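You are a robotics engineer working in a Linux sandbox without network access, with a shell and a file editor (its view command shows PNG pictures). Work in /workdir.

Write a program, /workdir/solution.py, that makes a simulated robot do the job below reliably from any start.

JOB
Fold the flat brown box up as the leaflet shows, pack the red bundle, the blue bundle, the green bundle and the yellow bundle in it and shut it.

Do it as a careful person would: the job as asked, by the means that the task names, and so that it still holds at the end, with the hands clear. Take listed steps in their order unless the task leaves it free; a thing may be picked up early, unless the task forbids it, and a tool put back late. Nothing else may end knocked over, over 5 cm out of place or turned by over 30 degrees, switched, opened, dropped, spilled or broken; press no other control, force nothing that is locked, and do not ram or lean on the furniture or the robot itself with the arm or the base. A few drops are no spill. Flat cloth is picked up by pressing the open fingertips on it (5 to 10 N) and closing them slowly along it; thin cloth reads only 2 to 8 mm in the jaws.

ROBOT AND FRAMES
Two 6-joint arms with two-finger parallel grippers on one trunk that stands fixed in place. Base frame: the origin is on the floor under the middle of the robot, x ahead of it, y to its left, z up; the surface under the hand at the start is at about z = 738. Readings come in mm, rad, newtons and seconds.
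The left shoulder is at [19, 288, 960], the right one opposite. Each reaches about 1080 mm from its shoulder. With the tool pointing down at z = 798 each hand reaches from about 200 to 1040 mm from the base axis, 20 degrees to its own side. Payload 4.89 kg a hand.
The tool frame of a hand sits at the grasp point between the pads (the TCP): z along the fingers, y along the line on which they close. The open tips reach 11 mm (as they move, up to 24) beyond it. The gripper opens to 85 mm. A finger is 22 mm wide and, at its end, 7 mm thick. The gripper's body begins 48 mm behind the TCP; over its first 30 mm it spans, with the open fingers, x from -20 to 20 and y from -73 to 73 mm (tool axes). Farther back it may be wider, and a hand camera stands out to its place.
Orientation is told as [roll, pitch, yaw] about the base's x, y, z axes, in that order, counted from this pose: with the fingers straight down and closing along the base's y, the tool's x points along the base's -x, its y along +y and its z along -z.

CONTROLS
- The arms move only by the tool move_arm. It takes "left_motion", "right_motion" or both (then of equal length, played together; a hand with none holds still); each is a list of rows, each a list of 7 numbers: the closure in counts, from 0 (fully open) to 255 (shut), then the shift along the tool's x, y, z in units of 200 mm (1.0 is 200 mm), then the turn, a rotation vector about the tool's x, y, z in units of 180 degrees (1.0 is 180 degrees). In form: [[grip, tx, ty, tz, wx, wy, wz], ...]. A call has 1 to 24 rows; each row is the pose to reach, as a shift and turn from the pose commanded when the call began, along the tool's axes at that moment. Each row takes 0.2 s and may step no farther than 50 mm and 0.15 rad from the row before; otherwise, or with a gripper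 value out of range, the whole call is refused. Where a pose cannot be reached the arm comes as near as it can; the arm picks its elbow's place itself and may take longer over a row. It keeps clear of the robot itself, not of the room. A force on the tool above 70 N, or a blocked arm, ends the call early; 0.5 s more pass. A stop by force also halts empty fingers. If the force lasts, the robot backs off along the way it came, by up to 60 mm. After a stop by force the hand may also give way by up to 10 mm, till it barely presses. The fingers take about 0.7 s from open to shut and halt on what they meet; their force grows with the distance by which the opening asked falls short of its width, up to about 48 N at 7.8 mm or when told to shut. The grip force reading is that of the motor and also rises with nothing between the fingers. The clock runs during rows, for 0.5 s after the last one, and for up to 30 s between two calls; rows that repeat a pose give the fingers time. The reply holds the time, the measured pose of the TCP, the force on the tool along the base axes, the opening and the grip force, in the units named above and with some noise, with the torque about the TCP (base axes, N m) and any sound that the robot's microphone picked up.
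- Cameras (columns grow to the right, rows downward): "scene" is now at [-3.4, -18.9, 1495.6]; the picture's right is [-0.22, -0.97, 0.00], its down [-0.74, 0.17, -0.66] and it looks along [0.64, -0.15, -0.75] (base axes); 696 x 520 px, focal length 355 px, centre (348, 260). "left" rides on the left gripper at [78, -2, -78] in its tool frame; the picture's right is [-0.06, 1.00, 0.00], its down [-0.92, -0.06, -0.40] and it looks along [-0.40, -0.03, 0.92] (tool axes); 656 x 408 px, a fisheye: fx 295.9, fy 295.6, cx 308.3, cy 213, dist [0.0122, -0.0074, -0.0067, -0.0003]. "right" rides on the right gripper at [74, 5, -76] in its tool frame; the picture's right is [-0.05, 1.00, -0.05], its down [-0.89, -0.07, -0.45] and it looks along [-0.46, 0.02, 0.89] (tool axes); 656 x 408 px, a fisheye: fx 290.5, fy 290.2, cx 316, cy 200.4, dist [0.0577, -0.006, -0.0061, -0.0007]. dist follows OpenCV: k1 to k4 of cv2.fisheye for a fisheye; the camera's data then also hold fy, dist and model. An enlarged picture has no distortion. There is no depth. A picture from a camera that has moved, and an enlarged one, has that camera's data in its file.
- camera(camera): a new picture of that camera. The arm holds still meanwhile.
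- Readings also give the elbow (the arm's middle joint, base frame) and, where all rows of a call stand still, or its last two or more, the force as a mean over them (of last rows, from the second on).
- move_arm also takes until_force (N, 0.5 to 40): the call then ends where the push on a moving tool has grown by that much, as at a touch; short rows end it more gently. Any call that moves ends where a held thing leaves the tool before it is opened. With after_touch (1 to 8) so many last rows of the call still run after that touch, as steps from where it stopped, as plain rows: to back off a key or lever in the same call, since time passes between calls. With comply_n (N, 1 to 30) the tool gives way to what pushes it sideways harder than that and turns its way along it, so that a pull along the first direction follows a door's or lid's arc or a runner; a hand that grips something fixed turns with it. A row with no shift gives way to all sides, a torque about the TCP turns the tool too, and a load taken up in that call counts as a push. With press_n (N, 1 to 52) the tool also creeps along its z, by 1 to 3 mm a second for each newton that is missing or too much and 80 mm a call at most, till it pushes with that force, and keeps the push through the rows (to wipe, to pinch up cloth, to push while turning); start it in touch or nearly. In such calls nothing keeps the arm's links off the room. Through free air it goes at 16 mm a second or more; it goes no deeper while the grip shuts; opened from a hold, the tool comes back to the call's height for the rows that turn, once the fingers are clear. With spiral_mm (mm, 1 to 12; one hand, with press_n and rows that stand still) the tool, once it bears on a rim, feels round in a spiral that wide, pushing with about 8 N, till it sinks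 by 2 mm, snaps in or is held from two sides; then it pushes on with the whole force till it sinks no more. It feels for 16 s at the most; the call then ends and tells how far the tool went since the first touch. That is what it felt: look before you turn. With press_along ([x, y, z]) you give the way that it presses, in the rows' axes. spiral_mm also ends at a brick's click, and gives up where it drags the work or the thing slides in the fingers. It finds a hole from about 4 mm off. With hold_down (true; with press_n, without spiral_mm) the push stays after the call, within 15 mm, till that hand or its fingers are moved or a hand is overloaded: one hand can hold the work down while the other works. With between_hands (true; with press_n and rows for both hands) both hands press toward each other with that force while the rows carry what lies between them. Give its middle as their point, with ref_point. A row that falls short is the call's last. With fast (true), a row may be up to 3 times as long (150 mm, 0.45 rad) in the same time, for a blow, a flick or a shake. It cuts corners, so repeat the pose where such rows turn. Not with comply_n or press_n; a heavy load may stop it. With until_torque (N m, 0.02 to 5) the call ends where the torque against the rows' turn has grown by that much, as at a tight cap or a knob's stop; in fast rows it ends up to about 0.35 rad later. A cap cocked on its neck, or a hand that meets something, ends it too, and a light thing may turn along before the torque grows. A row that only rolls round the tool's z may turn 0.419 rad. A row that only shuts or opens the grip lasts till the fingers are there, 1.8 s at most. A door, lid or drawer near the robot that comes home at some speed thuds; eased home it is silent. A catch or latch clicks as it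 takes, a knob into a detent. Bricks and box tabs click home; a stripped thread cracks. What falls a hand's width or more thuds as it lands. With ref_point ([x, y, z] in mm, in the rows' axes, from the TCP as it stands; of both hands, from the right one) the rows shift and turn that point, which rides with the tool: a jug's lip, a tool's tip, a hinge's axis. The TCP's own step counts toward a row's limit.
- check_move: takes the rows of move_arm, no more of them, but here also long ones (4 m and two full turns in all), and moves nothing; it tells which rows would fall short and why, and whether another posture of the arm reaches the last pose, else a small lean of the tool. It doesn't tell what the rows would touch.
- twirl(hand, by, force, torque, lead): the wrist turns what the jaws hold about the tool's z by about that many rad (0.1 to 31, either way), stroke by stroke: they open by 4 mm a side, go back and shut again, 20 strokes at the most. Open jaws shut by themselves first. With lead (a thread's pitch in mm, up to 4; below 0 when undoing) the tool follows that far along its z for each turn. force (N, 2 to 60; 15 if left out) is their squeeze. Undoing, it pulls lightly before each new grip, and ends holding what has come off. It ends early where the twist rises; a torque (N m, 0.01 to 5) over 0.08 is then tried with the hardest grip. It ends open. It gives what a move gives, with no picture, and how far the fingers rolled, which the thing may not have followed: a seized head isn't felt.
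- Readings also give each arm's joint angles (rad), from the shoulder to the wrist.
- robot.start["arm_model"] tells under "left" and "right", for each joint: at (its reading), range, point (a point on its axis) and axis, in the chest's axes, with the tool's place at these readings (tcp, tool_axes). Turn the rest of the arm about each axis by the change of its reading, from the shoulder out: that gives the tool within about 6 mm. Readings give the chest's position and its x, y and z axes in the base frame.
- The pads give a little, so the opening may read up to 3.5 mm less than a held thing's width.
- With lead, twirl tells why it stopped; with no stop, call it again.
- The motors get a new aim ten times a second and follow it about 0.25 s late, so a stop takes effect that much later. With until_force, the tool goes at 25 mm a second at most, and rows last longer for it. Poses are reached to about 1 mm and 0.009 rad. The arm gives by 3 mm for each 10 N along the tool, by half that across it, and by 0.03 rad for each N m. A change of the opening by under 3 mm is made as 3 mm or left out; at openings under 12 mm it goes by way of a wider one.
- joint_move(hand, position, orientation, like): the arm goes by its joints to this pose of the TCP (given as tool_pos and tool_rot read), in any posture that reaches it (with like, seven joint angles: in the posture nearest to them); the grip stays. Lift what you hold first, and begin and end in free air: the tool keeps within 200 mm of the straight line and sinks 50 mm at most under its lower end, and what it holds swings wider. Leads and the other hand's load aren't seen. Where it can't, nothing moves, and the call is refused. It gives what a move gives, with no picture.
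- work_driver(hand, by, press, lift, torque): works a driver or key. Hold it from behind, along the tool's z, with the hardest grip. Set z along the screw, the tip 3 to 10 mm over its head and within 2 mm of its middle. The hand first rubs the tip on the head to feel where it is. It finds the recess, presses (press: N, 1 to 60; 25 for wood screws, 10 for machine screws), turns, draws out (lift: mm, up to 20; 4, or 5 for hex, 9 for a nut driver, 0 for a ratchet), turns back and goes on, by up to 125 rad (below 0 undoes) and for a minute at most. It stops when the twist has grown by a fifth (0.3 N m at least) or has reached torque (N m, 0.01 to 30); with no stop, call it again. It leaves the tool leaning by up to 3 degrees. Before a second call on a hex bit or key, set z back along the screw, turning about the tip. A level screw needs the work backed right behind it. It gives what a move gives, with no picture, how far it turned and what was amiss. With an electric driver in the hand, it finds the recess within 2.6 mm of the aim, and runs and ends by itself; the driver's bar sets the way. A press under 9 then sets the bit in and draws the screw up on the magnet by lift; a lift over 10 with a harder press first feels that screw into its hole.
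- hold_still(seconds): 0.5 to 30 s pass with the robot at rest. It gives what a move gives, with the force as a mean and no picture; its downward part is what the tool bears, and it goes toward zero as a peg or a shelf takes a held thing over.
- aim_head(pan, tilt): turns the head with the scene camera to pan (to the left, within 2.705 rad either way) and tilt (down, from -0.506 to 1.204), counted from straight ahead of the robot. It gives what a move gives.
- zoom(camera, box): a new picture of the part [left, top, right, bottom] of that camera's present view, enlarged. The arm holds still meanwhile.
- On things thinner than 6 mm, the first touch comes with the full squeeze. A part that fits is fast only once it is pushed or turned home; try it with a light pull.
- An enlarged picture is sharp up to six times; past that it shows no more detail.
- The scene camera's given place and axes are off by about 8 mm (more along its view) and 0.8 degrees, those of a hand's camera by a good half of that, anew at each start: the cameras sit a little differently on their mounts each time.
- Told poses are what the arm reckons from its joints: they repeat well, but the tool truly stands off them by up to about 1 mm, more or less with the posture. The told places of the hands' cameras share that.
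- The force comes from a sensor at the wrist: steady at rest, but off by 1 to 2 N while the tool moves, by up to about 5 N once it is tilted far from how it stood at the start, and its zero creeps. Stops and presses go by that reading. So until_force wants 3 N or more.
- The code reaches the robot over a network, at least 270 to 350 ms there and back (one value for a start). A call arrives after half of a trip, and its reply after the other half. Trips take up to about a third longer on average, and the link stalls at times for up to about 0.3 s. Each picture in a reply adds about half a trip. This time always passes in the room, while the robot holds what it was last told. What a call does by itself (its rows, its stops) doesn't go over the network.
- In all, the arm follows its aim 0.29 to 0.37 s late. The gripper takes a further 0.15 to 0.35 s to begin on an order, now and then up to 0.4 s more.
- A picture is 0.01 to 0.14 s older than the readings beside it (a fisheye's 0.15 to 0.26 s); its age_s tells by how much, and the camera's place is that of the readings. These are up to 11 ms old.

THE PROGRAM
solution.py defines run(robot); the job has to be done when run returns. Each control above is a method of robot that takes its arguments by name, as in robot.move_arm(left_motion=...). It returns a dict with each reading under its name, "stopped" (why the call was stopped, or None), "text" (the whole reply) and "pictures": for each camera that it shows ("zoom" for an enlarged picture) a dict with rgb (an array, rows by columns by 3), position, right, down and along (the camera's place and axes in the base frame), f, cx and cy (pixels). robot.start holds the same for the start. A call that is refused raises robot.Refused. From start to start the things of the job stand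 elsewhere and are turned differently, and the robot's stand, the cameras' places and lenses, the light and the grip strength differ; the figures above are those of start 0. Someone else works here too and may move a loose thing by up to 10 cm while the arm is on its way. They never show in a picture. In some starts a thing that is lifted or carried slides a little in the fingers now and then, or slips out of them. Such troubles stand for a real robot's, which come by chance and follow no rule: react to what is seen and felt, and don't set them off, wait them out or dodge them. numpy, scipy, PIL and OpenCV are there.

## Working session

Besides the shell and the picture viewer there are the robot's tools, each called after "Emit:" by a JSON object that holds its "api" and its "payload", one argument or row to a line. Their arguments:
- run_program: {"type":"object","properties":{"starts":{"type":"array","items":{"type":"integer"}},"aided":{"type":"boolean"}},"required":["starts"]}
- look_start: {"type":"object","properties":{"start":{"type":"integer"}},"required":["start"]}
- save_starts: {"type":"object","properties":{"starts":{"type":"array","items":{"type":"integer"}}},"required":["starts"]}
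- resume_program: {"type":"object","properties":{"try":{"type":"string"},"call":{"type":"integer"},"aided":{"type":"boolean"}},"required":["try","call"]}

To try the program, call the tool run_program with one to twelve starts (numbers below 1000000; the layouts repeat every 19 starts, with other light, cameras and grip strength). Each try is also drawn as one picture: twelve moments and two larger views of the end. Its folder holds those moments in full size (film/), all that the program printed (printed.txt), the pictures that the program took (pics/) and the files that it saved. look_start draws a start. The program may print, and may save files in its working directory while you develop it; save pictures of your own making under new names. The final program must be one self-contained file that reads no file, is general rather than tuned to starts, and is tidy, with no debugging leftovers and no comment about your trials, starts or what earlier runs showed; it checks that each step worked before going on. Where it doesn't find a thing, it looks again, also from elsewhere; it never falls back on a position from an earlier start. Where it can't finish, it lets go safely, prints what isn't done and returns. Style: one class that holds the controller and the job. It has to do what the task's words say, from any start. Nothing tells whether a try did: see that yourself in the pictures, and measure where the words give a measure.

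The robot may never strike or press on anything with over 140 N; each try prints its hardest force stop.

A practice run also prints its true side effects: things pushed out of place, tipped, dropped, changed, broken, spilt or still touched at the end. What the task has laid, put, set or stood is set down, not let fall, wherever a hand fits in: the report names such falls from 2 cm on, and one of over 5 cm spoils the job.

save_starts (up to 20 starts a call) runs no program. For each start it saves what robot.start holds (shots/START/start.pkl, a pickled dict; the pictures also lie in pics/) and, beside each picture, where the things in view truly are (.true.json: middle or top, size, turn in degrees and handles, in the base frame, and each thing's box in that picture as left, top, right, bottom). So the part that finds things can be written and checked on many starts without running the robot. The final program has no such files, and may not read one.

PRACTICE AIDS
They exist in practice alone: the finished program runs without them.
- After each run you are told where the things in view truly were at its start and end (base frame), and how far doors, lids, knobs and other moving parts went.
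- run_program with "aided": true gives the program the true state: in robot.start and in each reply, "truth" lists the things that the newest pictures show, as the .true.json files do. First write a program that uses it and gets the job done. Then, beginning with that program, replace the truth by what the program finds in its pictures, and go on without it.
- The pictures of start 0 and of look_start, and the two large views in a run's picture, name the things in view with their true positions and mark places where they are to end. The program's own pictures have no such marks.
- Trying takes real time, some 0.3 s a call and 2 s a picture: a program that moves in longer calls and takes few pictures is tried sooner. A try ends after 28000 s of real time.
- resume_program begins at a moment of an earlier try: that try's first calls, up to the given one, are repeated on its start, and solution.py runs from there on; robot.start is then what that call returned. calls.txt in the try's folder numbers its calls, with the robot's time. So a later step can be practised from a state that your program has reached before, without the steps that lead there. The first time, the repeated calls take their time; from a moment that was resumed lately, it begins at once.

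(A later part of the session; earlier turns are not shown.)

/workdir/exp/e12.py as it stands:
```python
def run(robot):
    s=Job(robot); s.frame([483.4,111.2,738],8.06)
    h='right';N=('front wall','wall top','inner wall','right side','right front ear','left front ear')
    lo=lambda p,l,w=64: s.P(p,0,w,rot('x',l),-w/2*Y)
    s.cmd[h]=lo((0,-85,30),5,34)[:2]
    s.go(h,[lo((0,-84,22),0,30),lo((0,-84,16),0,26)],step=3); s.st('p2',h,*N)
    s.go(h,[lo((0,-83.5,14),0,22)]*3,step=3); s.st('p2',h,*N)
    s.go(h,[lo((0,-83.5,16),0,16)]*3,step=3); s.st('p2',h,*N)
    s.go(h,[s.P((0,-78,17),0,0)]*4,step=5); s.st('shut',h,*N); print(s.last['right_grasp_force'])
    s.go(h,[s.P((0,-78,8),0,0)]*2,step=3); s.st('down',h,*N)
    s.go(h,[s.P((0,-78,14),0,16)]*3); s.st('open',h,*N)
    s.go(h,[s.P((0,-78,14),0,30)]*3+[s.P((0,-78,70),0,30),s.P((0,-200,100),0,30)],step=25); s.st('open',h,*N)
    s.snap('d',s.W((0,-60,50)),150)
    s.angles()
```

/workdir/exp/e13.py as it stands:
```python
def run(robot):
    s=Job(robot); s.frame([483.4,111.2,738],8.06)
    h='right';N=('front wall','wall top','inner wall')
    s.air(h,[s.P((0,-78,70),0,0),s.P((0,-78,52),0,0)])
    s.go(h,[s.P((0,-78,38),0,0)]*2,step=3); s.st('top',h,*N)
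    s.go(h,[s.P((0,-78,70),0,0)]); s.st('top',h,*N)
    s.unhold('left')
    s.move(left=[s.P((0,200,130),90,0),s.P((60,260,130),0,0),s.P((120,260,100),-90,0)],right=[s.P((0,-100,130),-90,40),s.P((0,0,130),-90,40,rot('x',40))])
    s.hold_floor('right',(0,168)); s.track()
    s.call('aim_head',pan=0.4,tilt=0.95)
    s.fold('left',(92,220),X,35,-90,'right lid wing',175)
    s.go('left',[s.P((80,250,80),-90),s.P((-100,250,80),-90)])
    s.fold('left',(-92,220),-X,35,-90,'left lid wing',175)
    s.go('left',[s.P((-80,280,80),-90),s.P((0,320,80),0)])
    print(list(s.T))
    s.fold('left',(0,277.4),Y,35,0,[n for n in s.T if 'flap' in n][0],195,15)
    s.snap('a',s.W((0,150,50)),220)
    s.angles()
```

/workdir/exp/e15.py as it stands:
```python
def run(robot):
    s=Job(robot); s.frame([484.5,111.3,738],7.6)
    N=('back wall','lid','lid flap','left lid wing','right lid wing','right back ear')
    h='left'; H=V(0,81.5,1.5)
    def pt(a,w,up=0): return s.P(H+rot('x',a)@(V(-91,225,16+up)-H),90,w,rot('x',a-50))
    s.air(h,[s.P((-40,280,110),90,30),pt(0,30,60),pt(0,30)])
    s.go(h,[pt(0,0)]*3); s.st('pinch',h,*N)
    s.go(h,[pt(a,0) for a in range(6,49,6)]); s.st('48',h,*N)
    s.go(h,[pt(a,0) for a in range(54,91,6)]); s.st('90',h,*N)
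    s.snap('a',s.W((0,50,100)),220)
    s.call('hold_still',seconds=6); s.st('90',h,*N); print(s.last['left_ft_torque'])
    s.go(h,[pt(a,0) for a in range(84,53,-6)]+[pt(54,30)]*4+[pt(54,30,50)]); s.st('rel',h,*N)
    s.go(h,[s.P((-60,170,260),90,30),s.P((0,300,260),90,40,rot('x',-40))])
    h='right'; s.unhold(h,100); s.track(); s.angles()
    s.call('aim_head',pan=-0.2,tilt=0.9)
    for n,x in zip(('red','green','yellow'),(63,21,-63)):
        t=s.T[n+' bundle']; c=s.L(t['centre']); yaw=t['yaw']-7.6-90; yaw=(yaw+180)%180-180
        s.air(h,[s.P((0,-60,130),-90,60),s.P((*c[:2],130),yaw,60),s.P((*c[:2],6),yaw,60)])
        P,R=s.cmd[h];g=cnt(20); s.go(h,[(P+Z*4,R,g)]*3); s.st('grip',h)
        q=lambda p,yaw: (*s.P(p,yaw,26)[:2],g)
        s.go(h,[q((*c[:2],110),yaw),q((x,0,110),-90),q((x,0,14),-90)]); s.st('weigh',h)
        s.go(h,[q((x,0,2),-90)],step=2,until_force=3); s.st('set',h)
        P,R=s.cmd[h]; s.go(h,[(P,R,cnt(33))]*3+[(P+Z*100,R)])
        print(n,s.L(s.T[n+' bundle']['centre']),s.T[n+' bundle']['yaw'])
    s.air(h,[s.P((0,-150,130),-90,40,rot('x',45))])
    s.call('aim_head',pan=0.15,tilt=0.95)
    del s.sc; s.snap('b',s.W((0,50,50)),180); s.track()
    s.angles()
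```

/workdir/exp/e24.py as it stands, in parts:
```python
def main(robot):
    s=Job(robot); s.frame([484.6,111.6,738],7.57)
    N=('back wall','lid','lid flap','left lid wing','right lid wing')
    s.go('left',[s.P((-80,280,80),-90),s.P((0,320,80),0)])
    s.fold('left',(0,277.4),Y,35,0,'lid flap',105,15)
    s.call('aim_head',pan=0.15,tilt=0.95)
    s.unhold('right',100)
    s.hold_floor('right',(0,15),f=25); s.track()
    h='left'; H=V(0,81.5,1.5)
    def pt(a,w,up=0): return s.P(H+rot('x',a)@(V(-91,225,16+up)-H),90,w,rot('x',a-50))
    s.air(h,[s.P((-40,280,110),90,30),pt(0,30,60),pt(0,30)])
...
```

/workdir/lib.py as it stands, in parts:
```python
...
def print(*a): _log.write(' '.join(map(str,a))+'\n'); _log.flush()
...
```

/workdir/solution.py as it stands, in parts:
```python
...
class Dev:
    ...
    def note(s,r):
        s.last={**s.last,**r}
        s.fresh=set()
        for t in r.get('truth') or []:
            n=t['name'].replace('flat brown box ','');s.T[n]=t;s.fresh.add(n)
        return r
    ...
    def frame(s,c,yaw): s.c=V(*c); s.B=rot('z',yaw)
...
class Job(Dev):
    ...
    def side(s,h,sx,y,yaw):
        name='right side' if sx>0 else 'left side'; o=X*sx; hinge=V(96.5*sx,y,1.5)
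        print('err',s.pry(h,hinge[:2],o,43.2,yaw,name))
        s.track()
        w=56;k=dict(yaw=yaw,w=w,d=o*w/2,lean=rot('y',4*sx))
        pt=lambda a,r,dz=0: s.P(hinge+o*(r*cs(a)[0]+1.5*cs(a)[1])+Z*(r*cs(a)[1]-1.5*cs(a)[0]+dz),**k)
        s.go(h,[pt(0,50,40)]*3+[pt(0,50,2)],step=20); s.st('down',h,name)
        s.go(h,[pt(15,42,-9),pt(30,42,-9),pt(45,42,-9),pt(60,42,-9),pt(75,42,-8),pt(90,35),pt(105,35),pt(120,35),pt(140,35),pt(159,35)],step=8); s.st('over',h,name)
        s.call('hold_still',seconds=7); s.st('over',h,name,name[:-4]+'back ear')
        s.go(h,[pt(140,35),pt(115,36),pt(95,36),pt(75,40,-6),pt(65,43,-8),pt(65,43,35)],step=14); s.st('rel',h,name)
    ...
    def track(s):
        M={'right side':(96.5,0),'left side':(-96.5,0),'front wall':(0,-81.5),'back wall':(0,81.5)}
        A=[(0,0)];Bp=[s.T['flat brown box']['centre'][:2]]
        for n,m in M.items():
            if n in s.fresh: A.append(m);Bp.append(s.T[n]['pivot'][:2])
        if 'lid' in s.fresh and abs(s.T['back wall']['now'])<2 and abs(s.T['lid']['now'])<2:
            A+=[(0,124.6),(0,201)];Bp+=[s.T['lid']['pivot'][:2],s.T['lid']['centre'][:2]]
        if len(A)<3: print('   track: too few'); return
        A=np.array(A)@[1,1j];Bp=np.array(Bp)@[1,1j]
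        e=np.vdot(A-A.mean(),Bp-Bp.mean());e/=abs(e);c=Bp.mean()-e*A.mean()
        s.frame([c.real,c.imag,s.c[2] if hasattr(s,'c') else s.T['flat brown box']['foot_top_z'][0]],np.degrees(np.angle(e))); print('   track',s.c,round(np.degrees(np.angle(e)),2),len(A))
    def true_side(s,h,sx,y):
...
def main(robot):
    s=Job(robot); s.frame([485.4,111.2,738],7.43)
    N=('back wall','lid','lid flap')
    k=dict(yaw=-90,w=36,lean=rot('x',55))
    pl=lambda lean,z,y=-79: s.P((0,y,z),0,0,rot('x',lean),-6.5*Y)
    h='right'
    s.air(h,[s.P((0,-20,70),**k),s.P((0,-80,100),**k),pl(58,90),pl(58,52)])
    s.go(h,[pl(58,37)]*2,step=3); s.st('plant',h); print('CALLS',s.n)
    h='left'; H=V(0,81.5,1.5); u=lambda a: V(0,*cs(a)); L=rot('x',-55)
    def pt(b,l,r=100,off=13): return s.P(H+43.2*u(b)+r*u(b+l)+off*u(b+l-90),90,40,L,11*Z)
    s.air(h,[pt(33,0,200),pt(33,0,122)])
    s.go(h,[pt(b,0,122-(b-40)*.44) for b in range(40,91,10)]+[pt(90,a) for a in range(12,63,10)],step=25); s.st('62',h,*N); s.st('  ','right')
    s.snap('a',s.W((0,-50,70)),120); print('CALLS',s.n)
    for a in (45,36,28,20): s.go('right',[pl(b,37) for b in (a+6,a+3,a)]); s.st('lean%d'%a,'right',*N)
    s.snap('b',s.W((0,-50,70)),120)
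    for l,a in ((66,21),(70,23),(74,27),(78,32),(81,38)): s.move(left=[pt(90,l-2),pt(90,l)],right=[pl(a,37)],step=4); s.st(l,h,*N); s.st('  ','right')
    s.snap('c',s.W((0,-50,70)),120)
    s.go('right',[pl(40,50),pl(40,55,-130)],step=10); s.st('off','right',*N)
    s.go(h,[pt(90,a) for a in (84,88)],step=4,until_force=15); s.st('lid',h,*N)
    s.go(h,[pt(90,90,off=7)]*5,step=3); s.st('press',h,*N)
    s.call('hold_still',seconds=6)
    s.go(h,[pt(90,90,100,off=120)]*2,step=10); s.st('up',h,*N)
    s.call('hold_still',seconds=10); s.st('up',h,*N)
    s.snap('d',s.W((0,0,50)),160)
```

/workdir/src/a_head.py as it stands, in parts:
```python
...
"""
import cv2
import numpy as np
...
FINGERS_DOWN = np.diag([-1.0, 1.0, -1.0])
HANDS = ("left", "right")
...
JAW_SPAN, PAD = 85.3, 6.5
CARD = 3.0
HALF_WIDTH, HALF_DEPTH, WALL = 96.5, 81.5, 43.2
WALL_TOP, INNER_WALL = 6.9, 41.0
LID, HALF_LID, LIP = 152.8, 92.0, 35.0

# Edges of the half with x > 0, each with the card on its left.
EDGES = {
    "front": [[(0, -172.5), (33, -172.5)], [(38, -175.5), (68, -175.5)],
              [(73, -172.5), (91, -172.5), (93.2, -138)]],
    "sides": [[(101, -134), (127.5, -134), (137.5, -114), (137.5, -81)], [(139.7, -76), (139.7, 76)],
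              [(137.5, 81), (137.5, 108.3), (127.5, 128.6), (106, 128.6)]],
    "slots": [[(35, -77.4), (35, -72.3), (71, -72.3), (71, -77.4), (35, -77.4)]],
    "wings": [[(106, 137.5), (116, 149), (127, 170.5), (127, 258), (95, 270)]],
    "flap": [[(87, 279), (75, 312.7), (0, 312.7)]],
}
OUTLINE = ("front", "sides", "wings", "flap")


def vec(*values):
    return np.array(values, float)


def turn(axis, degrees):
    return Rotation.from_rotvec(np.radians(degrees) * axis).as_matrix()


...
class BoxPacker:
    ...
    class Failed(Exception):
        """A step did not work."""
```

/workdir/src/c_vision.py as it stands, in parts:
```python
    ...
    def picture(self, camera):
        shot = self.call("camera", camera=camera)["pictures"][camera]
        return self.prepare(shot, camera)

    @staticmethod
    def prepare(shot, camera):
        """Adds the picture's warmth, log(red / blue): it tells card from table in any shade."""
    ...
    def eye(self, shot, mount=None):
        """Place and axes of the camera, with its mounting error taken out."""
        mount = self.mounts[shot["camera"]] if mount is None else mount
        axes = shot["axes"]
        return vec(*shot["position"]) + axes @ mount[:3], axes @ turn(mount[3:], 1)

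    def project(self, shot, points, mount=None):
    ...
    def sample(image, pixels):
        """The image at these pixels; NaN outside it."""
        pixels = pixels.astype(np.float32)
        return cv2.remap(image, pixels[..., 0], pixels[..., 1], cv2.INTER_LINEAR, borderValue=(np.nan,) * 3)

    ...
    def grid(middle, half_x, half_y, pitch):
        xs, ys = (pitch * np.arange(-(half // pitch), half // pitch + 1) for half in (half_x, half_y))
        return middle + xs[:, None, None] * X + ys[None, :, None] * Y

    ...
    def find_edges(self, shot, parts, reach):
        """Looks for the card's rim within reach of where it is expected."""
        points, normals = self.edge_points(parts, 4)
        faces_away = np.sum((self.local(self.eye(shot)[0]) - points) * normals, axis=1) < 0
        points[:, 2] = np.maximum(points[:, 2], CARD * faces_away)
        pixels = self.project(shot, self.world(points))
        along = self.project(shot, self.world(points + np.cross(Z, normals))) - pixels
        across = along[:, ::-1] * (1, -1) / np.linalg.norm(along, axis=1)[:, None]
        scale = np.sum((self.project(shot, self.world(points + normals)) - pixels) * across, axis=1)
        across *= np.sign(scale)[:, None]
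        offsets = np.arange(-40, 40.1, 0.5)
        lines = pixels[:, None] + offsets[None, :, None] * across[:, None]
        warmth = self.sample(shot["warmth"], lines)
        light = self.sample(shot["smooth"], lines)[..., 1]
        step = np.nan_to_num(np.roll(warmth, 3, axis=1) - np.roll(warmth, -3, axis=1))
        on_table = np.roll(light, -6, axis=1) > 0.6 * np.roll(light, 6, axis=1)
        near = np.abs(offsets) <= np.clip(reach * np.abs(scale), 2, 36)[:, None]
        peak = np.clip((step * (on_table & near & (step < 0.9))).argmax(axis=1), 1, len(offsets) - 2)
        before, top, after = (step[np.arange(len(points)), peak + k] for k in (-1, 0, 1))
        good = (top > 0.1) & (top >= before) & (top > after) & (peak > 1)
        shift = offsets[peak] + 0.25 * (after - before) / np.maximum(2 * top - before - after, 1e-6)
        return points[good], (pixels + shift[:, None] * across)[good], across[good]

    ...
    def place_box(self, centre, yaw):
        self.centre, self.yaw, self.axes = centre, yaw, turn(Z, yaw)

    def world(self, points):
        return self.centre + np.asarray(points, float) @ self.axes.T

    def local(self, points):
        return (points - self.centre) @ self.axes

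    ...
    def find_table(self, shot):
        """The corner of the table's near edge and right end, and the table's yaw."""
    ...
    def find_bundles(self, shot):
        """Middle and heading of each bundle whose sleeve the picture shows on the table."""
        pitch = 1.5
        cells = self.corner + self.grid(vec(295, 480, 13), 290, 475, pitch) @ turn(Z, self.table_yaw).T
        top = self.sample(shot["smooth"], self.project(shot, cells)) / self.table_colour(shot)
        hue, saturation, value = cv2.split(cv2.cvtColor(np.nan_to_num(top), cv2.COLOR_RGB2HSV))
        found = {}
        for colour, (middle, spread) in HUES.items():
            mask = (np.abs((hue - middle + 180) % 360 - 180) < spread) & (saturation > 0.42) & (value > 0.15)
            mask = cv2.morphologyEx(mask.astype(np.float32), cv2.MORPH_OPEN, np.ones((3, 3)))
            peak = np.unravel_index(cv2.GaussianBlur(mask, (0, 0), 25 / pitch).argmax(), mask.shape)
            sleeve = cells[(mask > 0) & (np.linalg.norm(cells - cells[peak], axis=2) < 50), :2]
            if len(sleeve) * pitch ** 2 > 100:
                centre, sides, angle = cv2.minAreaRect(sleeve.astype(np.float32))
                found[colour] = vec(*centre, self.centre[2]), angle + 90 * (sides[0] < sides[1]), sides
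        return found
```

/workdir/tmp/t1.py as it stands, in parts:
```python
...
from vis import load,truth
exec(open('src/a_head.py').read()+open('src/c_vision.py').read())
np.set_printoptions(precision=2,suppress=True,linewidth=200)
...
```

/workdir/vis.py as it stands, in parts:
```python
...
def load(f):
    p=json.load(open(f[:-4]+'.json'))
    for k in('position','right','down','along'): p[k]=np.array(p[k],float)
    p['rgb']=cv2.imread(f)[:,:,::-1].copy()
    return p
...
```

```bash
cd /workdir && cat runs/*/log.txt runs/*/printed.txt | grep '>>' | sed 's/^ *>> [0-9]* //; s/[0-9.]\+/N/g' | cut -c1-330 | sort | uniq -c | sort -rn | head -14; python3 -c "
import pickle
M=pickle.load(open('shots/0/start.pkl','rb'))['arm_model']
for h in ('left','right'): print(M[h]['range'],M[h]['point'],M[h]['tcp'])"; head -c 600 runs/045_start0/calls.txt
```

```text
     25  | stops so far: N, the hardest at N N
     17 None | right joints allow a turn about the tool's z of: [N, -N]
     13  | right hand out of reach, approached as far as the arm can: row N (row N: joint N at its end (N is at the shoulder); short by N mm and N rad)
      7 stopped in row N (right hand): the held thing left the tool; the commanded pose is now the | 
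      3 stopped in row N (left hand): the held thing left the tool; the commanded pose is now the  | 
      2 stopped in row N (right hand): the force on the tool changed by as much as was asked; the commanded pose now lies on the row's line, as far along as the tool got | right joints allow a turn about the tool's z of: [N, -N] / stopped in row N (right hand): the force on the tool changed by as much as was asked; the commanded pose no
      2 None | right hand out of reach, approached as far as the arm can: row N (row N: the arm can't take that pose from this posture; short by N mm and N rad) / right joints allow a turn about the tool's z of: [N, -N]
      2 None | right hand out of reach, approached as far as the arm can: row N (row N: joint N at its end (N is at the shoulder); short by N mm and N rad) / right joints allow a turn about the tool's z of: [N, -N]
      1 stopped in row N (right hand): the force on the tool passed its limit at N N (the reading | stops so far: N, the hardest at N N
      1 stopped in row N (right hand): the force on the tool changed by as much as was asked; the  | 
      1 stopped in row N (right hand): the arm was blocked (forearm on something outside); the co | the right forearm leant on something, up to N N
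      1 stopped in row N (left hand): the force on the tool passed its limit at N N (the readings | 
      1 stopped in row N (left hand): the force on the tool changed by as much as was asked; the c | 
      1 None | left joints allow a turn about the tool's z of: [N, -N] / right joints allow a turn about the tool's z of: [N, -N]
[[-2.96706, 2.96706], [-1.65806, 1.95477], [0.0, 0.0], [0.03491, 2.86234], [-1.15192, 4.76475], [-2.96706, 2.96706], [-3.05433, 3.05433]] [[60.0, 420.0, 0.0], [19.2, 288.2, 0.0], [19.2, 288.2, 0.0], [175.6, 376.9, 406.8], [525.9, 268.6, 268.3], [488.4, 147.2, 268.3], [583.9, 117.6, 168.3]] [583.9, 117.6, 26.2]
[[-2.96706, 2.96706], [-1.65806, 1.95477], [0.0, 0.0], [0.03491, 2.86234], [-1.15192, 4.76475], [-2.96706, 2.96706], [-3.05433, 3.05433]] [[60.0, -420.0, 0.0], [80.9, -283.6, 0.0], [80.9, -283.6, 0.0], [-2.1, -403.4, 420.2], [378.9, -461.8, 349.3], [398.2, -336.3, 349.3], [497.0, -351.4, 249.3]] [497.0, -351.4, 107.3]
1 1.5 s aim_head
2 5.0 s move_arm
3 7.2 s move_arm
4 8.8 s move_arm
5 10.4 s move_arm
6 14.3 s move_arm
7 17.1 s move_arm
8 19.3 s move_arm
9 21.5 s move_arm
10 23.6 s move_arm
11 28.6 s move_arm
12 36.5 s hold_still
13 39.5 s move_arm
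14 41.9 s move_arm
15 44.0 s move_arm
16 46.8 s move_arm
17 49.0 s move_arm
18 51.2 s move_arm
19 53.4 s move_arm
20 58.3 s move_arm
21 66.2 s hold_still
22 69.2 s move_arm
23 71.3 s move_arm
24 74.4 s move_arm
25 77.0 s move_arm
26 79.3 s move_arm
27 80.7 s move_arm
28 83.3 s move_arm
29 86.3 s move_arm
30 88.8 s move_arm
31 91.2 s move_arm
32 92.7 s move_arm
3
```

```bash
cd /workdir && python3 - <<'E'
s=open('src/a_head.py').read()
s=s.replace('''    "flap": [[(87, 279), (75, 312.7), (0, 312.7)]],
''','''    "flap": [[(87, 279), (75, 312.7), (0, 312.7)]],
    "lid": [[(93.5, 135), (93.5, 275)]],
    "tray": [[(0, -83), (96, -83)], [(98, -78), (98, 78)]],
''')
open('src/a_head.py','w').write(s)
s=open('src/c_vision.py').read()
a=s.index('    @staticmethod\n    def edge_points'); b=s.index('        pixels = self.project(shot, self.world(points))')
s=s[:a]+'''    def rim(self, shot, parts, pitch):
        """Points along the named edges as the camera sees them against the table, and their normals."""
        points, normals = [], []
        for part in parts:
            height = WALL + CARD / 2 if part == "tray" else CARD
            for line in EDGES[part]:
                corners = [vec(x, y, height) for x, y in line]
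                for start, end in zip(corners, corners[1:]):
                    length = np.linalg.norm(end - start)
                    count = round(length / pitch)
                    points += [start + (end - start) * (k + 0.5) / count for k in range(count)]
                    normals += [np.cross(end - start, Z) / length] * count
        points, normals = (np.vstack([half, half * vec(-1, 1, 1)]) for half in (points, normals))
        points[:, 2] *= np.sum((points - self.local(self.eye(shot)[0])) * normals, axis=1) > 0
        return points, normals

    def search_box(self, shot, parts, reach, swing, pitch):
        """Tries the outline at places and yaws round the present guess; returns the share that fits."""
        points, normals = self.rim(shot, parts, 20)
        centres = self.grid(self.centre, *reach, pitch).reshape(-1, 1, 3)
        best = (-1,)
        for yaw in self.yaw + np.arange(-swing, swing + 1, 3):
            inside, outside = (
                self.sample(shot["warmth"], self.project(shot, centres + (points + k * normals) @ turn(Z, yaw).T))
                for k in (-pitch, pitch))
            step = np.nan_to_num(inside - outside)
            fit = np.mean(np.clip(step / 0.15, 0, 1) * (step < 0.9), axis=1)
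            best = max(best, (fit.max(), yaw, fit.argmax()))
        self.place_box(centres[best[2], 0], best[1])
        return best[0]

    def find_edges(self, shot, parts, reach):
        """Looks for the card's rim within reach of where it is expected."""
        points, normals = self.rim(shot, parts, 4)
'''+s[b:]
s=s.replace(''', angle + 90 * (sides[0] < sides[1]), sides''',''', angle + 90 * (sides[0] < sides[1])''')
s=s.replace('''    @staticmethod
    def prepare''','''    def close_up(self, wide, points):
        """An enlarged picture from the head that takes these points in."""
        pixels = np.clip(self.project(wide, points), 0, wide["warmth"].shape[::-1])
        box = [int(value) for value in (*pixels.min(axis=0), *pixels.max(axis=0))]
        return self.prepare(self.call("zoom", camera="scene", box=box)["pictures"]["zoom"], "scene")

    @staticmethod
    def prepare''')
open('src/c_vision.py','w').write(s)
E
cat > src/b_control.py <<'E'
    def __init__(self, robot):
        self.robot = robot
        self.reading = dict(robot.start)
        self.goal = {hand: (*self.pose(hand), self.closure(self.width(hand))) for hand in HANDS}
        self.mounts = {camera: np.zeros(6) for camera in (*HANDS, "scene")}
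        self.centre, self.yaw, self.axes = vec(600, 0, 738), 0.0, np.eye(3)
        self.corner, self.table_yaw = None, None
        self.bundles = {}
        self.clicks = 0

    # ------------------------------------------------------------------ arms

    def call(self, control, **arguments):
        reply = getattr(self.robot, control)(**arguments)
        self.reading.update(reply)
        self.clicks += sum(line.count("click") for line in reply["text"].splitlines() if "heard" in line)
        return reply

    def wait(self, seconds):
        self.call("hold_still", seconds=seconds)

    def pose(self, hand):
        angles = self.reading[hand + "_tool_rot"]
        return vec(*self.reading[hand + "_tool_pos"]), Rotation.from_euler("xyz", angles).as_matrix() @ FINGERS_DOWN

    def width(self, hand):
        return self.reading[hand + "_gripper_width"]

    def force(self, hand):
        return vec(*self.reading[hand + "_force"]) @ self.axes

    def tips(self, hand):
        place, axes = self.pose(hand)
        return self.local(place + axes[:, 2] * self.finger_reach(self.width(hand)))

    @staticmethod
    def closure(width):
        return float(np.clip(255 * (1 - width / JAW_SPAN), 0, 255))

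    @staticmethod
    def finger_reach(width):
        """How far the tips stand beyond the TCP; they swing on links as they open."""
        return np.sqrt(57.15 ** 2 - (width / 2 - 6.2) ** 2) - 32.81

    def aim(self, point, yaw, width=0, lean=0, roll=0, offset=(0, 0, 0), squeeze=0):
        """The pose that puts the place at this offset from the tips' middle on a point of the box frame.

        At yaw 0 the fingers close along y. Lean tips the hand toward -y, roll toward +x.
        """
        tilt = turn(X, lean) @ turn(Y, roll)
        axes = self.axes @ tilt @ turn(Z, yaw) @ FINGERS_DOWN
        place = self.world(point - tilt @ offset) - axes[:, 2] * self.finger_reach(width)
        return place, axes, self.closure(width - squeeze)

    def path(self, hand, poses, step):
        """The way through these poses, cut into steps that a row may take."""
        steps = [self.goal[hand]]
        for place, axes, grip in poses:
            start, start_axes, _ = steps[-1]
            spin = Rotation.from_matrix(start_axes.T @ axes).as_rotvec(degrees=True)
            count = int(np.ceil(max(np.linalg.norm(place - start) / step, np.linalg.norm(spin) / 8, 1)))
            steps += [(start + (place - start) * k / count, start_axes @ turn(spin, k / count), grip)
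                      for k in range(1, count + 1)]
        return steps[1:]

    def rows(self, hand, steps):
        start, start_axes, _ = self.goal[hand]
        return [[grip, *((place - start) @ start_axes / 200).tolist(),
                 *(Rotation.from_matrix(start_axes.T @ axes).as_rotvec() / np.pi).tolist()]
                for place, axes, grip in steps]

    def move(self, poses, step=40, **options):
        """Moves one hand or both through their poses. Returns whether a touch that was asked for ended it."""
        paths = {hand: self.path(hand, poses[hand], step) for hand in poses}
        length = max(map(len, paths.values()))
        done = 0
        while done < length:
            parts = {hand: (path + path[-1:] * length)[done:min(done + 24, length)] for hand, path in paths.items()}
            motions = {hand + "_motion": self.rows(hand, part) for hand, part in parts.items()}
            stopped = self.call("move_arm", **motions, **options)["stopped"]
            for hand, part in parts.items():
                self.goal[hand] = part[-1]
                if stopped or "press_n" in options:
                    self.take_pose(hand)
            if not stopped:
                done += 24
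            elif "left the tool" in stopped:
                done += max(1, int(re.search(r"\d+", stopped).group()))
            elif "as much as was asked" in stopped:
                return True
            else:
                raise self.Failed(stopped)
        return False

    def go(self, hand, poses, step=40, **options):
        return self.move({hand: poses}, step, **options)

    def take_pose(self, hand):
        self.goal[hand] = (*self.pose(hand), self.goal[hand][2])

    def travel(self, **poses):
        """A move that ends in free air, where the reading tells the pose that is commanded."""
        self.move({hand: way + way[-1:] for hand, way in poses.items()})
        for hand, way in poses.items():
            self.take_pose(hand)
            if np.linalg.norm(self.goal[hand][0] - way[-1][0]) > 30:
                raise self.Failed(f"the {hand} hand cannot get to its place")

    def shifted(self, hand, shift, width=None):
        place, axes, grip = self.goal[hand]
        return place + self.axes @ shift, axes, grip if width is None else self.closure(width)

    def lift(self, hand, height=90):
        self.travel(**{hand: [self.shifted(hand, height * Z)]})

    def hold(self, hand, y, force=50, above=6):
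        """Pins the card to the table, with the hand leaning away from the other one."""
        side = 1 if hand == "left" else -1
        spot = [self.aim((0, y, z), 90 * side, 40, -40 * side) for z in (110, 9 + above, 0)]
        self.travel(**{hand: spot[:1]})
        self.go(hand, spot[1:2], 20)
        if not self.go(hand, spot[2:], 3, until_force=4):
            raise self.Failed("the card is not under the hand")
        down = -Z @ self.goal[hand][1]
        self.go(hand, [self.goal[hand]] * 3, press_n=force, hold_down=True, press_along=down.tolist())

    def park(self):
        """Takes both hands up, out of the head's view of the table."""
        ways = {}
        for hand, y in (("left", 330), ("right", -290)):
            place, axes, grip = self.goal[hand]
            ways[hand] = [(vec(*place[:2], max(place[2], 1050)), axes, grip), (vec(490, y, 1150), FINGERS_DOWN, 0.0)]
        self.travel(**ways)

E
sed -i 's/^import cv2/import re\n\nimport cv2/' src/a_head.py
cat > src/d_job.py <<'E'
    # ------------------------------------------------------------------ laying the flat box ready

    def survey(self):
        """Finds the flat box, the table and the bundles with the head's camera."""
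        self.park()
        for pan in (-0.1, -0.4, 0.25):
            self.call("aim_head", pan=pan, tilt=0.9)
            wide = self.picture("scene")
            self.place_box(vec(580, 0, self.centre[2]), 0.0)
            if self.search_box(wide, OUTLINE, (260, 450), 90, 8) > 0.45:
                self.fit_box([wide], OUTLINE, (12, 6, 3))
                self.corner, self.table_yaw = self.find_table(wide)
                self.survey_bundles(wide)
                return wide
        raise self.Failed("the flat box is not to be seen")

    def survey_bundles(self, wide):
        area = self.grid(vec(300, 400, 0), 330, 430, 10).reshape(-1, 3)
        self.bundles = self.find_bundles(self.close_up(wide, self.corner + area @ turn(Z, self.table_yaw).T))

    def work_place(self):
        """A place along the table's near edge, clear of the leaflet behind and of the bundles beside it."""
        axes = turn(Z, self.table_yaw)
        along = max((self.centre - self.corner) @ axes[:, 1], 560)
        for middle, heading in self.bundles.values():
            for end in (-55, 55):
                x, y, _ = (middle + end * turn(Z, heading)[:, 0] - self.corner) @ axes
                if x < FROM_EDGE + 200:
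                    along = max(along, y + (225 if x < FROM_EDGE + 115 else 170))
        return self.corner + axes @ (FROM_EDGE, along, 0)

    def drag(self, centre, yaw):
        """Slides the flat box there under the open fingertips."""
        spot = partial(self.aim, yaw=0, width=80)
        self.travel(left=[spot((0, 60, 300)), spot((0, 60, 30))])
        if not self.go("left", [spot((0, 60, -20))], 4, until_force=4):
            raise self.Failed("the table is not where it was seen")
        height = self.tips("left")[2]
        self.go("left", [spot((0, 60, height - 2))] * 3, press_n=10)
        self.place_box(centre, yaw)
        self.go("left", [spot((0, 60, self.tips("left")[2]))] * 2, 8, press_n=10)
        self.lift("left")
        self.centre = self.centre + (height - CARD) * Z

    def calibrate(self, wide):
        """Looks at the flat box from several sides to learn where it lies and how the cameras sit."""
        views = {"left": [((0, 170, 170), -90), ((0, 190, 130), 0), ((0, 0, 130), 0)],
                 "right": [((0, -130, 130), 0), ((0, 90, 130), 0), ((0, -20, 100), -90, 0, 40)]}
        shots = [wide]
        for hand, away in (("left", (0, 330, 200)), ("right", (0, -20, 110))):
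            self.travel(**{hand: [self.aim((0, views[hand][0][0][1], 280), 0)]})
            for view in views[hand]:
                self.travel(**{hand: [self.aim(*view)]})
                shots.append(self.picture(hand))
            if hand == "left":
                self.go(hand, [self.aim((0, 0, 25), 0)], 20)
                self.go(hand, [self.aim((0, 0, -20), 0)], 3, until_force=4)
                self.centre = self.centre + (self.tips(hand)[2] - CARD) * Z
                self.travel(left=[self.aim((0, 0, 100), 0), self.aim(away, -90)])
        self.search_box(shots[1], OUTLINE, (60, 60), 6, 5)
        self.fit_box(shots[1:], FLAT, (16, 8, 4, 2), HANDS)
        return self.fit_box(shots[1:], FLAT, (2,), HANDS)

    def lay_ready(self):
        for _ in range(4):
            wide = self.survey()
            place = self.work_place()
            if np.linalg.norm(place - self.centre) < 9 and abs(self.table_yaw - self.yaw) < 2.5:
                break
            self.drag(place, self.table_yaw)
        self.calibrate(wide)

E
python3 - <<'E'
s=open('/workdir/src/a_head.py').read()
s=s.replace('import re\n','import re\nfrom functools import partial\n')
s=s.replace('OUTLINE = ("front", "sides", "wings", "flap")\n','OUTLINE = ("front", "sides", "wings", "flap")\nFLAT = (*OUTLINE, "slots")\n')
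s=s.replace('LID, HALF_LID, LIP = 152.8, 92.0, 35.0\n','LID, HALF_LID, LIP = 152.8, 92.0, 35.0\nFROM_EDGE = 115.0\n')
open('/workdir/src/a_head.py','w').write(s)
E
cat > dev.py <<'E'

import json, pickle, traceback
np.set_printoptions(precision=1, suppress=True, linewidth=200)
_log = open('log.txt', 'w')
def log(*a): _log.write(' '.join(map(str, a)) + '\n'); _log.flush()
def fmt(v, d=0): return '(' + ','.join(f'{x:.{d}f}' for x in v) + ')'
SHORT = {'right side':'fs','left side':'ns','right front ear':'ffe','left front ear':'nfe','right back ear':'fbe','left back ear':'nbe','front wall':'fw','wall top':'top','inner wall':'iw','back wall':'bw','lid':'lid','lid flap':'flap','right lid wing':'fwing','left lid wing':'nwing'}
class Dev(BoxPacker):
    def __init__(s, robot):
        s.n = 0; s.T = {}; s.ang = {}; s.fresh = set(); s.shots = []; s.tf = None
        super().__init__(robot); s.note(robot.start)
    def note(s, r):
        s.fresh = set(); o = ''
        for t in r.get('truth') or []:
            n = t['name'].replace('flat brown box ', ''); old = s.T.get(n); s.T[n] = t; s.fresh.add(n)
            if n in SHORT and abs(t['now'] - s.ang.get(SHORT[n], 0)) >= 2: s.ang[SHORT[n]] = round(t['now']); o += f' {SHORT[n]}={t["now"]:.0f}'
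            if ('bundle' in n or n == 'leaflet') and old and np.linalg.norm(np.subtract(old['centre'], t['centre'])) > 2: o += f' {n.split()[0]}{fmt(s.local(vec(*t["centre"])))}'
        s.tf = s.true_frame()
        return o
    def true_frame(s):
        if 'flat brown box' not in s.fresh: return None
        M = {'right side': (96.5, 0), 'left side': (-96.5, 0), 'front wall': (0, -81.5), 'back wall': (0, 81.5)}
        A = [(0, 0)]; B = [s.T['flat brown box']['centre'][:2]]
        for n, m in M.items():
            if n in s.fresh: A.append(m); B.append(s.T[n]['pivot'][:2])
        if 'lid' in s.fresh and abs(s.ang.get('bw', 0)) < 3 and abs(s.ang.get('lid', 0)) < 3:
            A += [(0, 124.6), (0, 201)]; B += [s.T['lid']['pivot'][:2], s.T['lid']['centre'][:2]]
        if len(A) < 3: return vec(*B[0], s.T['flat brown box']['foot_top_z'][0]), s.T['flat brown box']['yaw']
        A = np.array(A) @ [1, 1j]; B = np.array(B) @ [1, 1j]
        e = np.vdot(A - A.mean(), B - B.mean()); e /= abs(e); c = B.mean() - e * A.mean()
        return vec(c.real, c.imag, s.T['flat brown box']['foot_top_z'][0]), np.degrees(np.angle(e))
    def err(s):
        return f' box{fmt(s.local(s.tf[0]),1)}{s.tf[1]-s.yaw:+.1f}' + (f't{s.T["flat brown box"]["tilt"]}' if s.T['flat brown box']['tilt'] else '') if s.tf else ''
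    def call(s, control, **k):
        s.n += 1; r = super().call(control, **k); o = s.note(r)
        if control in ('move_arm', 'hold_still'):
            if control == 'move_arm': s.hs = [h for h in HANDS if h + '_motion' in k]
            x = [l for l in r['text'].split('\n') if not l.startswith(('time_s', 'left_', 'right_', 'chest', 'head', 'left joints allow', 'right joints allow', 'stopped in', 'stops so far'))]
            st = r['stopped'] or ''
            log(f' {s.n}', *[f'{h[0]}{fmt(s.tips(h))}F{fmt(s.force(h))}w{s.width(h):.0f}' for h in s.hs], o + s.err(), 'touch' if 'as much' in st else ('>>' + st[:90] if st else ''), '>>' + ' / '.join(x)[:200] if x else '')
        return r
    def prepare(s, shot, camera):
        s.shots.append(dict(n=s.n, shot=shot, camera=camera, state=s.state(), true=s.tf, ang=dict(s.ang), T={n: t for n, t in s.T.items() if 'bundle' in n}))
        return super().prepare(shot, camera)
    def fit_box(s, shots, parts, *a, **k):
        n = super().fit_box(shots, parts, *a, **k); log('  fit', [p['camera'][0] for p in shots], n, s.err()); return n
    def search_box(s, *a, **k):
        q = super().search_box(*a, **k); log(f'  search {q:.2f}', s.err()); return q
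    def state(s):
        return pickle.dumps({k: getattr(s, k) for k in ('goal', 'mounts', 'centre', 'yaw', 'axes', 'corner', 'table_yaw', 'bundles', 'clicks', 'n', 'ang')})
    def snap(s, name, p=(0, 0, 40), half=170):
        if not hasattr(s, 'wide'): s.wide = s.picture('scene')
        z = s.close_up(s.wide, s.world(vec(*p) + half * np.array([X * .8, -X * .8, Y, -Y]))); cv2.imwrite(f's_{s.n:03d}{name}.png', z['rgb'][:, :, ::-1])
    def stage(s, name, *a):
        log('==', name, *a, 'call', s.n, 't', s.reading['time_s']); open(f'state_{s.n}.pkl', 'wb').write(s.state())
        getattr(s, name)(*a)
def run(robot):
    s = Dev(robot)
    try:
        for st in STATES:
            d = pickle.loads(bytes.fromhex(st))
            if all(np.linalg.norm(d['goal'][h][0] - s.pose(h)[0]) < 15 for h in HANDS): s.__dict__.update(d); log('resumed'); break
        main(s)
    except Exception: log('EXC', traceback.format_exc()[-500:])
    log('END call', s.n, 't', s.reading['time_s'], s.ang); open(f'state_{s.n}.pkl', 'wb').write(s.state())
    pickle.dump(s.shots, open('shots.pkl', 'wb'))
E
cat > build.py <<'E'
"""build.py exp/NAME.py [state.pkl ...] -> dev solution.py ; build.py final -> final solution.py"""
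import sys,glob
src=''.join(open(f).read() for f in sorted(glob.glob('/workdir/src/*.py'))).rstrip()+'\n'
if sys.argv[1]!='final':
    src+=open('/workdir/dev.py').read()+'STATES='+repr([open(f,'rb').read().hex() for f in sys.argv[2:]])+'\n'+open(sys.argv[1]).read()
compile(src,'solution.py','exec'); open('/workdir/solution.py','w').write(src)
E
cat > exp/m1.py <<'E'
def main(s):
    wp=s.work_place
    def work_place():
        p=wp(); log('  place',fmt(s.local(p)),round(s.table_yaw-s.yaw,1),'base',fmt(p),s.table_yaw,list(s.bundles)); return p
    s.work_place=work_place
    s.stage('lay_ready'); log({k:fmt(v,1) for k,v in s.mounts.items()})
E
python3 build.py exp/m1.py
```

```text
(no output)
```

Emit:
{"api": "run_program", "payload": {
  "starts": [15,2,8],
  "aided": true
}}

```text
start 15: the program ran to its end; ended at 94 s after 41 calls; force stops 0; side effects: none; picture: runs/046_start15/film.png
truly, at the start (base frame, mm): flat brown box middle [629.0, -35.0, 736.0], turned 43.0 degrees; red bundle middle [545.0, -290.0, 748.0], turned -108.0 degrees; flat brown box inside top [627.0, -34.0, 738.0], turned 43.0 degrees; blue bundle middle [693.0, -315.0, 748.0], turned -60.0 degrees; green bundle middle [771.0, -444.0, 748.0], turned 146.0 degrees; yellow bundle middle [614.0, -430.0, 748.0], turned -121.0 degrees; flat brown box back wall middle [558.0, 40.0, 736.0], turned to -0.0 degrees (shut 90.0, open 0.0); flat brown box lid middle [491.0, 112.0, 736.0], turned to -0.0 degrees (shut 90.0, open 0.0); flat brown box right back ear middle [644.0, 120.0, 736.0], turned to 0.0 degrees (shut 90.0, open 0.0); flat brown box left back ear middle [472.0, -41.0, 736.0], turned to 0.0 degrees (shut 90.0, open 0.0); flat brown box right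 lid wing middle [568.0, 188.0, 736.0], turned to 0.0 degrees (shut 90.0, open 0.0); flat brown box left lid wing middle [410.0, 40.0, 736.0], turned to 0.0 degrees (shut 90.0, open 0.0); flat brown box right side middle [715.0, 46.0, 736.0], turned to 0.0 degrees (shut 90.0, open 0.0); flat brown box left side middle [542.0, -116.0, 736.0], turned to 0.0 degrees (shut 90.0, open 0.0); flat brown box lid flap middle [427.0, 180.0, 736.0], turned to 0.0 degrees (shut 90.0, open 0.0); flat brown box front wall middle [699.0, -110.0, 736.0], turned to -0.0 degrees (shut 90.0, open 0.0)
truly, at the end (base frame, mm): flat brown box middle [559.0, -28.0, 736.0], turned 0.0 degrees; red bundle middle [545.0, -290.0, 748.0], turned -108.0 degrees; flat brown box inside top [559.0, -26.0, 738.0], turned 0.0 degrees; blue bundle middle [693.0, -315.0, 748.0], turned -60.0 degrees; green bundle middle [771.0, -444.0, 748.0], turned 146.0 degrees; yellow bundle middle [614.0, -430.0, 748.0], turned -121.0 degrees; flat brown box front wall middle [558.0, -131.0, 736.0], turned to 0.0 degrees (shut 90.0, open 0.0); flat brown box wall top middle [558.0, -156.0, 736.0], turned to -0.0 degrees (shut 90.0, open 0.0); flat brown box right side middle [677.0, -28.0, 736.0], turned to 0.0 degrees (shut 90.0, open 0.0); flat brown box inner wall middle [558.0, -181.0, 736.0], turned to -0.0 degrees (shut 90.0, open 0.0); flat brown box right front ear middle [676.0, -134.0, 736.0], turned to 0.0 degrees (shut 90.0, open 0.0); flat brown box left side middle [441.0, -27.0, 736.0], turned to 0.0 degrees (shut 90.0, open 0.0); flat brown box back wall middle [559.0, 75.0, 736.0], turned to -0.0 degrees (shut 90.0, open 0.0); flat brown box left front ear middle [440.0, -133.0, 736.0], turned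 to 0.0 degrees (shut 90.0, open 0.0); flat brown box right back ear middle [677.0, 74.0, 736.0], turned to 0.0 degrees (shut 90.0, open 0.0); flat brown box left back ear middle [441.0, 75.0, 736.0], turned to 0.0 degrees (shut 90.0, open 0.0)
truly, parts that move: flat brown box back wall turns from 90 (shut) to 0 (open) degrees: -0 at the start, -0 to -0 on the way, -0 at the end; flat brown box lid turns from 90 (shut) to 0 (open) degrees: -0 at the start, -0 to -0 on the way, 0 at the end; flat brown box right back ear turns from 90 (shut) to 0 (open) degrees: 0 at the start, 0 to 0 on the way, 0 at the end; flat brown box left back ear turns from 90 (shut) to 0 (open) degrees: 0 at the start, 0 to 0 on the way, 0 at the end; flat brown box right lid wing turns from 90 (shut) to 0 (open) degrees: 0 at the start, 0 to 0 on the way, 0 at the end; flat brown box left lid wing turns from 90 (shut) to 0 (open) degrees: 0 at the start, 0 to 0 on the way, 0 at the end; flat brown box right side turns from 90 (shut) to 0 (open) degrees: 0 at the start, 0 to 0 on the way, 0 at the end; flat brown box left side turns from 90 (shut) to 0 (open) degrees: 0 at the start, 0 to 0 on the way, 0 at the end

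start 2: the program ran to its end; ended at 73 s after 31 calls; force stops 0; side effects: none; picture: runs/046_start2/film.png
truly, at the start (base frame, mm): flat brown box middle [549.0, -45.0, 732.0], turned -7.0 degrees; red bundle middle [520.0, -274.0, 744.0], turned -94.0 degrees; flat brown box inside top [549.0, -43.0, 733.0], turned -7.0 degrees; blue bundle middle [361.0, -310.0, 744.0], turned -75.0 degrees; green bundle middle [495.0, -478.0, 744.0], turned 2.0 degrees; yellow bundle middle [461.0, -381.0, 744.0], turned -100.0 degrees; flat brown box back wall middle [562.0, 57.0, 732.0], turned to -0.0 degrees (shut 90.0, open 0.0); flat brown box right side middle [666.0, -60.0, 732.0], turned to 0.0 degrees (shut 90.0, open 0.0); flat brown box front wall middle [536.0, -148.0, 732.0], turned to -0.0 degrees (shut 90.0, open 0.0); flat brown box left side middle [432.0, -30.0, 732.0], turned to 0.0 degrees (shut 90.0, open 0.0); flat brown box right back ear middle [679.0, 41.0, 732.0], turned to 0.0 degrees (shut 90.0, open 0.0); flat brown box wall top middle [533.0, -172.0, 732.0], turned to -0.0 degrees (shut 90.0, open 0.0); flat brown box left back ear middle [445.0, 72.0, 732.0], turned to 0.0 degrees (shut 90.0, open 0.0); flat brown box right front ear middle [653.0, -165.0, 732.0], turned to -0.0 degrees (shut 90.0, open 0.0); flat brown box inner wall middle [530.0, -196.0, 732.0], turned to 0.0 degrees (shut 90.0, open 0.0); flat brown box left front ear middle [419.0, -135.0, 732.0], turned to -0.0 degrees (shut 90.0, open 0.0)
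truly, at the end (base frame, mm): flat brown box middle [415.0, -26.0, 732.0], turned -8.0 degrees; red bundle middle [520.0, -274.0, 744.0], turned -94.0 degrees; flat brown box inside top [415.0, -25.0, 733.0], turned -8.0 degrees; blue bundle middle [361.0, -310.0, 744.0], turned -75.0 degrees; green bundle middle [495.0, -478.0, 744.0], turned 2.0 degrees; yellow bundle middle [461.0, -381.0, 744.0], turned -100.0 degrees; flat brown box front wall middle [401.0, -129.0, 732.0], turned to 0.0 degrees (shut 90.0, open 0.0); flat brown box wall top middle [397.0, -153.0, 732.0], turned to -0.0 degrees (shut 90.0, open 0.0); flat brown box inner wall middle [394.0, -178.0, 732.0], turned to -0.0 degrees (shut 90.0, open 0.0); flat brown box left side middle [298.0, -10.0, 732.0], turned to 0.0 degrees (shut 90.0, open 0.0); flat brown box left front ear middle [284.0, -114.0, 732.0], turned to 0.0 degrees (shut 90.0, open 0.0); flat brown box right side middle [532.0, -43.0, 732.0], turned to 0.0 degrees (shut 90.0, open 0.0); flat brown box right front ear middle [517.0, -147.0, 732.0], turned to 0.0 degrees (shut 90.0, open 0.0); flat brown box back wall middle [430.0, 76.0, 732.0], turned to -0.0 degrees (shut 90.0, open 0.0); flat brown box left back ear middle [313.0, 92.0, 732.0], turned to 0.0 degrees (shut 90.0, open 0.0); flat brown box lid flap middle [457.0, 265.0, 732.0], turned to 0.0 degrees (shut 90.0, open 0.0)
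truly, parts that move: flat brown box back wall turns from 90 (shut) to 0 (open) degrees: -0 at the start, -0 to -0 on the way, -0 at the end; flat brown box right side turns from 90 (shut) to 0 (open) degrees: 0 at the start, 0 to 0 on the way, 0 at the end; flat brown box front wall turns from 90 (shut) to 0 (open) degrees: -0 at the start, -0 to -0 on the way, 0 at the end; flat brown box left side turns from 90 (shut) to 0 (open) degrees: 0 at the start, 0 to 0 on the way, 0 at the end; flat brown box right back ear turns from 90 (shut) to 0 (open) degrees: 0 at the start, 0 to 0 on the way, 0 at the end; flat brown box wall top turns from 90 (shut) to 0 (open) degrees: -0 at the start, -0 to -0 on the way, -0 at the end; flat brown box left back ear turns from 90 (shut) to 0 (open) degrees: 0 at the start, 0 to 0 on the way, 0 at the end; flat brown box right front ear turns from 90 (shut) to 0 (open) degrees: -0 at the start, -0 to -0 on the way, 0 at the end

start 8: the program ran to its end; ended at 71 s after 31 calls; force stops 0; side effects: none; picture: runs/046_start8/film.png
truly, at the start (base frame, mm): flat brown box middle [517.0, -53.0, 750.0], turned 4.0 degrees; red bundle middle [446.0, -266.0, 762.0], turned 33.0 degrees; flat brown box inside top [517.0, -52.0, 751.0], turned 4.0 degrees; blue bundle middle [514.0, -322.0, 762.0], turned -7.0 degrees; green bundle middle [445.0, -416.0, 762.0], turned 65.0 degrees; yellow bundle middle [601.0, -334.0, 762.0], turned -36.0 degrees; flat brown box right side middle [635.0, -44.0, 750.0], turned to 0.0 degrees (shut 90.0, open 0.0); leaflet middle [819.0, 10.0, 881.0], turned -95.0 degrees; flat brown box right back ear middle [626.0, 58.0, 750.0], turned to 0.0 degrees (shut 90.0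, open 0.0); flat brown box right front ear middle [643.0, -149.0, 750.0], turned to -0.0 degrees (shut 90.0, open 0.0); flat brown box front wall middle [525.0, -156.0, 750.0], turned to -0.0 degrees (shut 90.0, open 0.0); flat brown box back wall middle [509.0, 50.0, 750.0], turned to -0.0 degrees (shut 90.0, open 0.0); flat brown box wall top middle [527.0, -181.0, 750.0], turned to -0.0 degrees (shut 90.0, open 0.0); flat brown box inner wall middle [529.0, -205.0, 750.0], turned to 0.0 degrees (shut 90.0, open 0.0); flat brown box right lid wing middle [609.0, 159.0, 750.0], turned to 0.0 degrees (shut 90.0, open 0.0); flat brown box left side middle [399.0, -62.0, 750.0], turned to 0.0 degrees (shut 90.0, open 0.0)
truly, at the end (base frame, mm): flat brown box middle [470.0, -10.0, 750.0], turned 2.0 degrees; red bundle middle [444.0, -267.0, 762.0], turned 39.0 degrees; flat brown box inside top [469.0, -8.0, 751.0], turned 2.0 degrees; blue bundle middle [514.0, -322.0, 762.0], turned -7.0 degrees; green bundle middle [445.0, -416.0, 762.0], turned 65.0 degrees; yellow bundle middle [601.0, -334.0, 762.0], turned -36.0 degrees; flat brown box front wall middle [474.0, -113.0, 750.0], turned to 0.0 degrees (shut 90.0, open 0.0); flat brown box wall top middle [475.0, -138.0, 750.0], turned to 0.0 degrees (shut 90.0, open 0.0); flat brown box inner wall middle [476.0, -163.0, 750.0], turned to -0.0 degrees (shut 90.0, open 0.0); flat brown box right side middle [588.0, -5.0, 750.0], turned to 0.0 degrees (shut 90.0, open 0.0); flat brown box left side middle [351.0, -15.0, 750.0], turned to 0.0 degrees (shut 90.0, open 0.0); flat brown box back wall middle [465.0, 93.0, 750.0], turned to 0.0 degrees (shut 90.0, open 0.0); flat brown box right front ear middle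 [592.0, -111.0, 750.0], turned to 0.0 degrees (shut 90.0, open 0.0); flat brown box left front ear middle [356.0, -120.0, 750.0], turned to 0.0 degrees (shut 90.0, open 0.0); flat brown box right back ear middle [583.0, 97.0, 750.0], turned to 0.0 degrees (shut 90.0, open 0.0); flat brown box left back ear middle [348.0, 88.0, 750.0], turned to 0.0 degrees (shut 90.0, open 0.0)
truly, parts that move: flat brown box right side turns from 90 (shut) to 0 (open) degrees: 0 at the start, 0 to 0 on the way, 0 at the end; flat brown box right back ear turns from 90 (shut) to 0 (open) degrees: 0 at the start, 0 to 0 on the way, 0 at the end; flat brown box right front ear turns from 90 (shut) to 0 (open) degrees: -0 at the start, -0 to -0 on the way, 0 at the end; flat brown box front wall turns from 90 (shut) to 0 (open) degrees: -0 at the start, -0 to -0 on the way, 0 at the end; flat brown box back wall turns from 90 (shut) to 0 (open) degrees: -0 at the start, -0 to -0 on the way, 0 at the end; flat brown box wall top turns from 90 (shut) to 0 (open) degrees: -0 at the start, -0 to -0 on the way, 0 at the end; flat brown box inner wall turns from 90 (shut) to 0 (open) degrees: 0 at the start, 0 to 0 on the way, -0 at the end; flat brown box right lid wing turns from 90 (shut) to 0 (open) degrees: 0 at the start, 0 to 0 on the way, 0 at the end
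```

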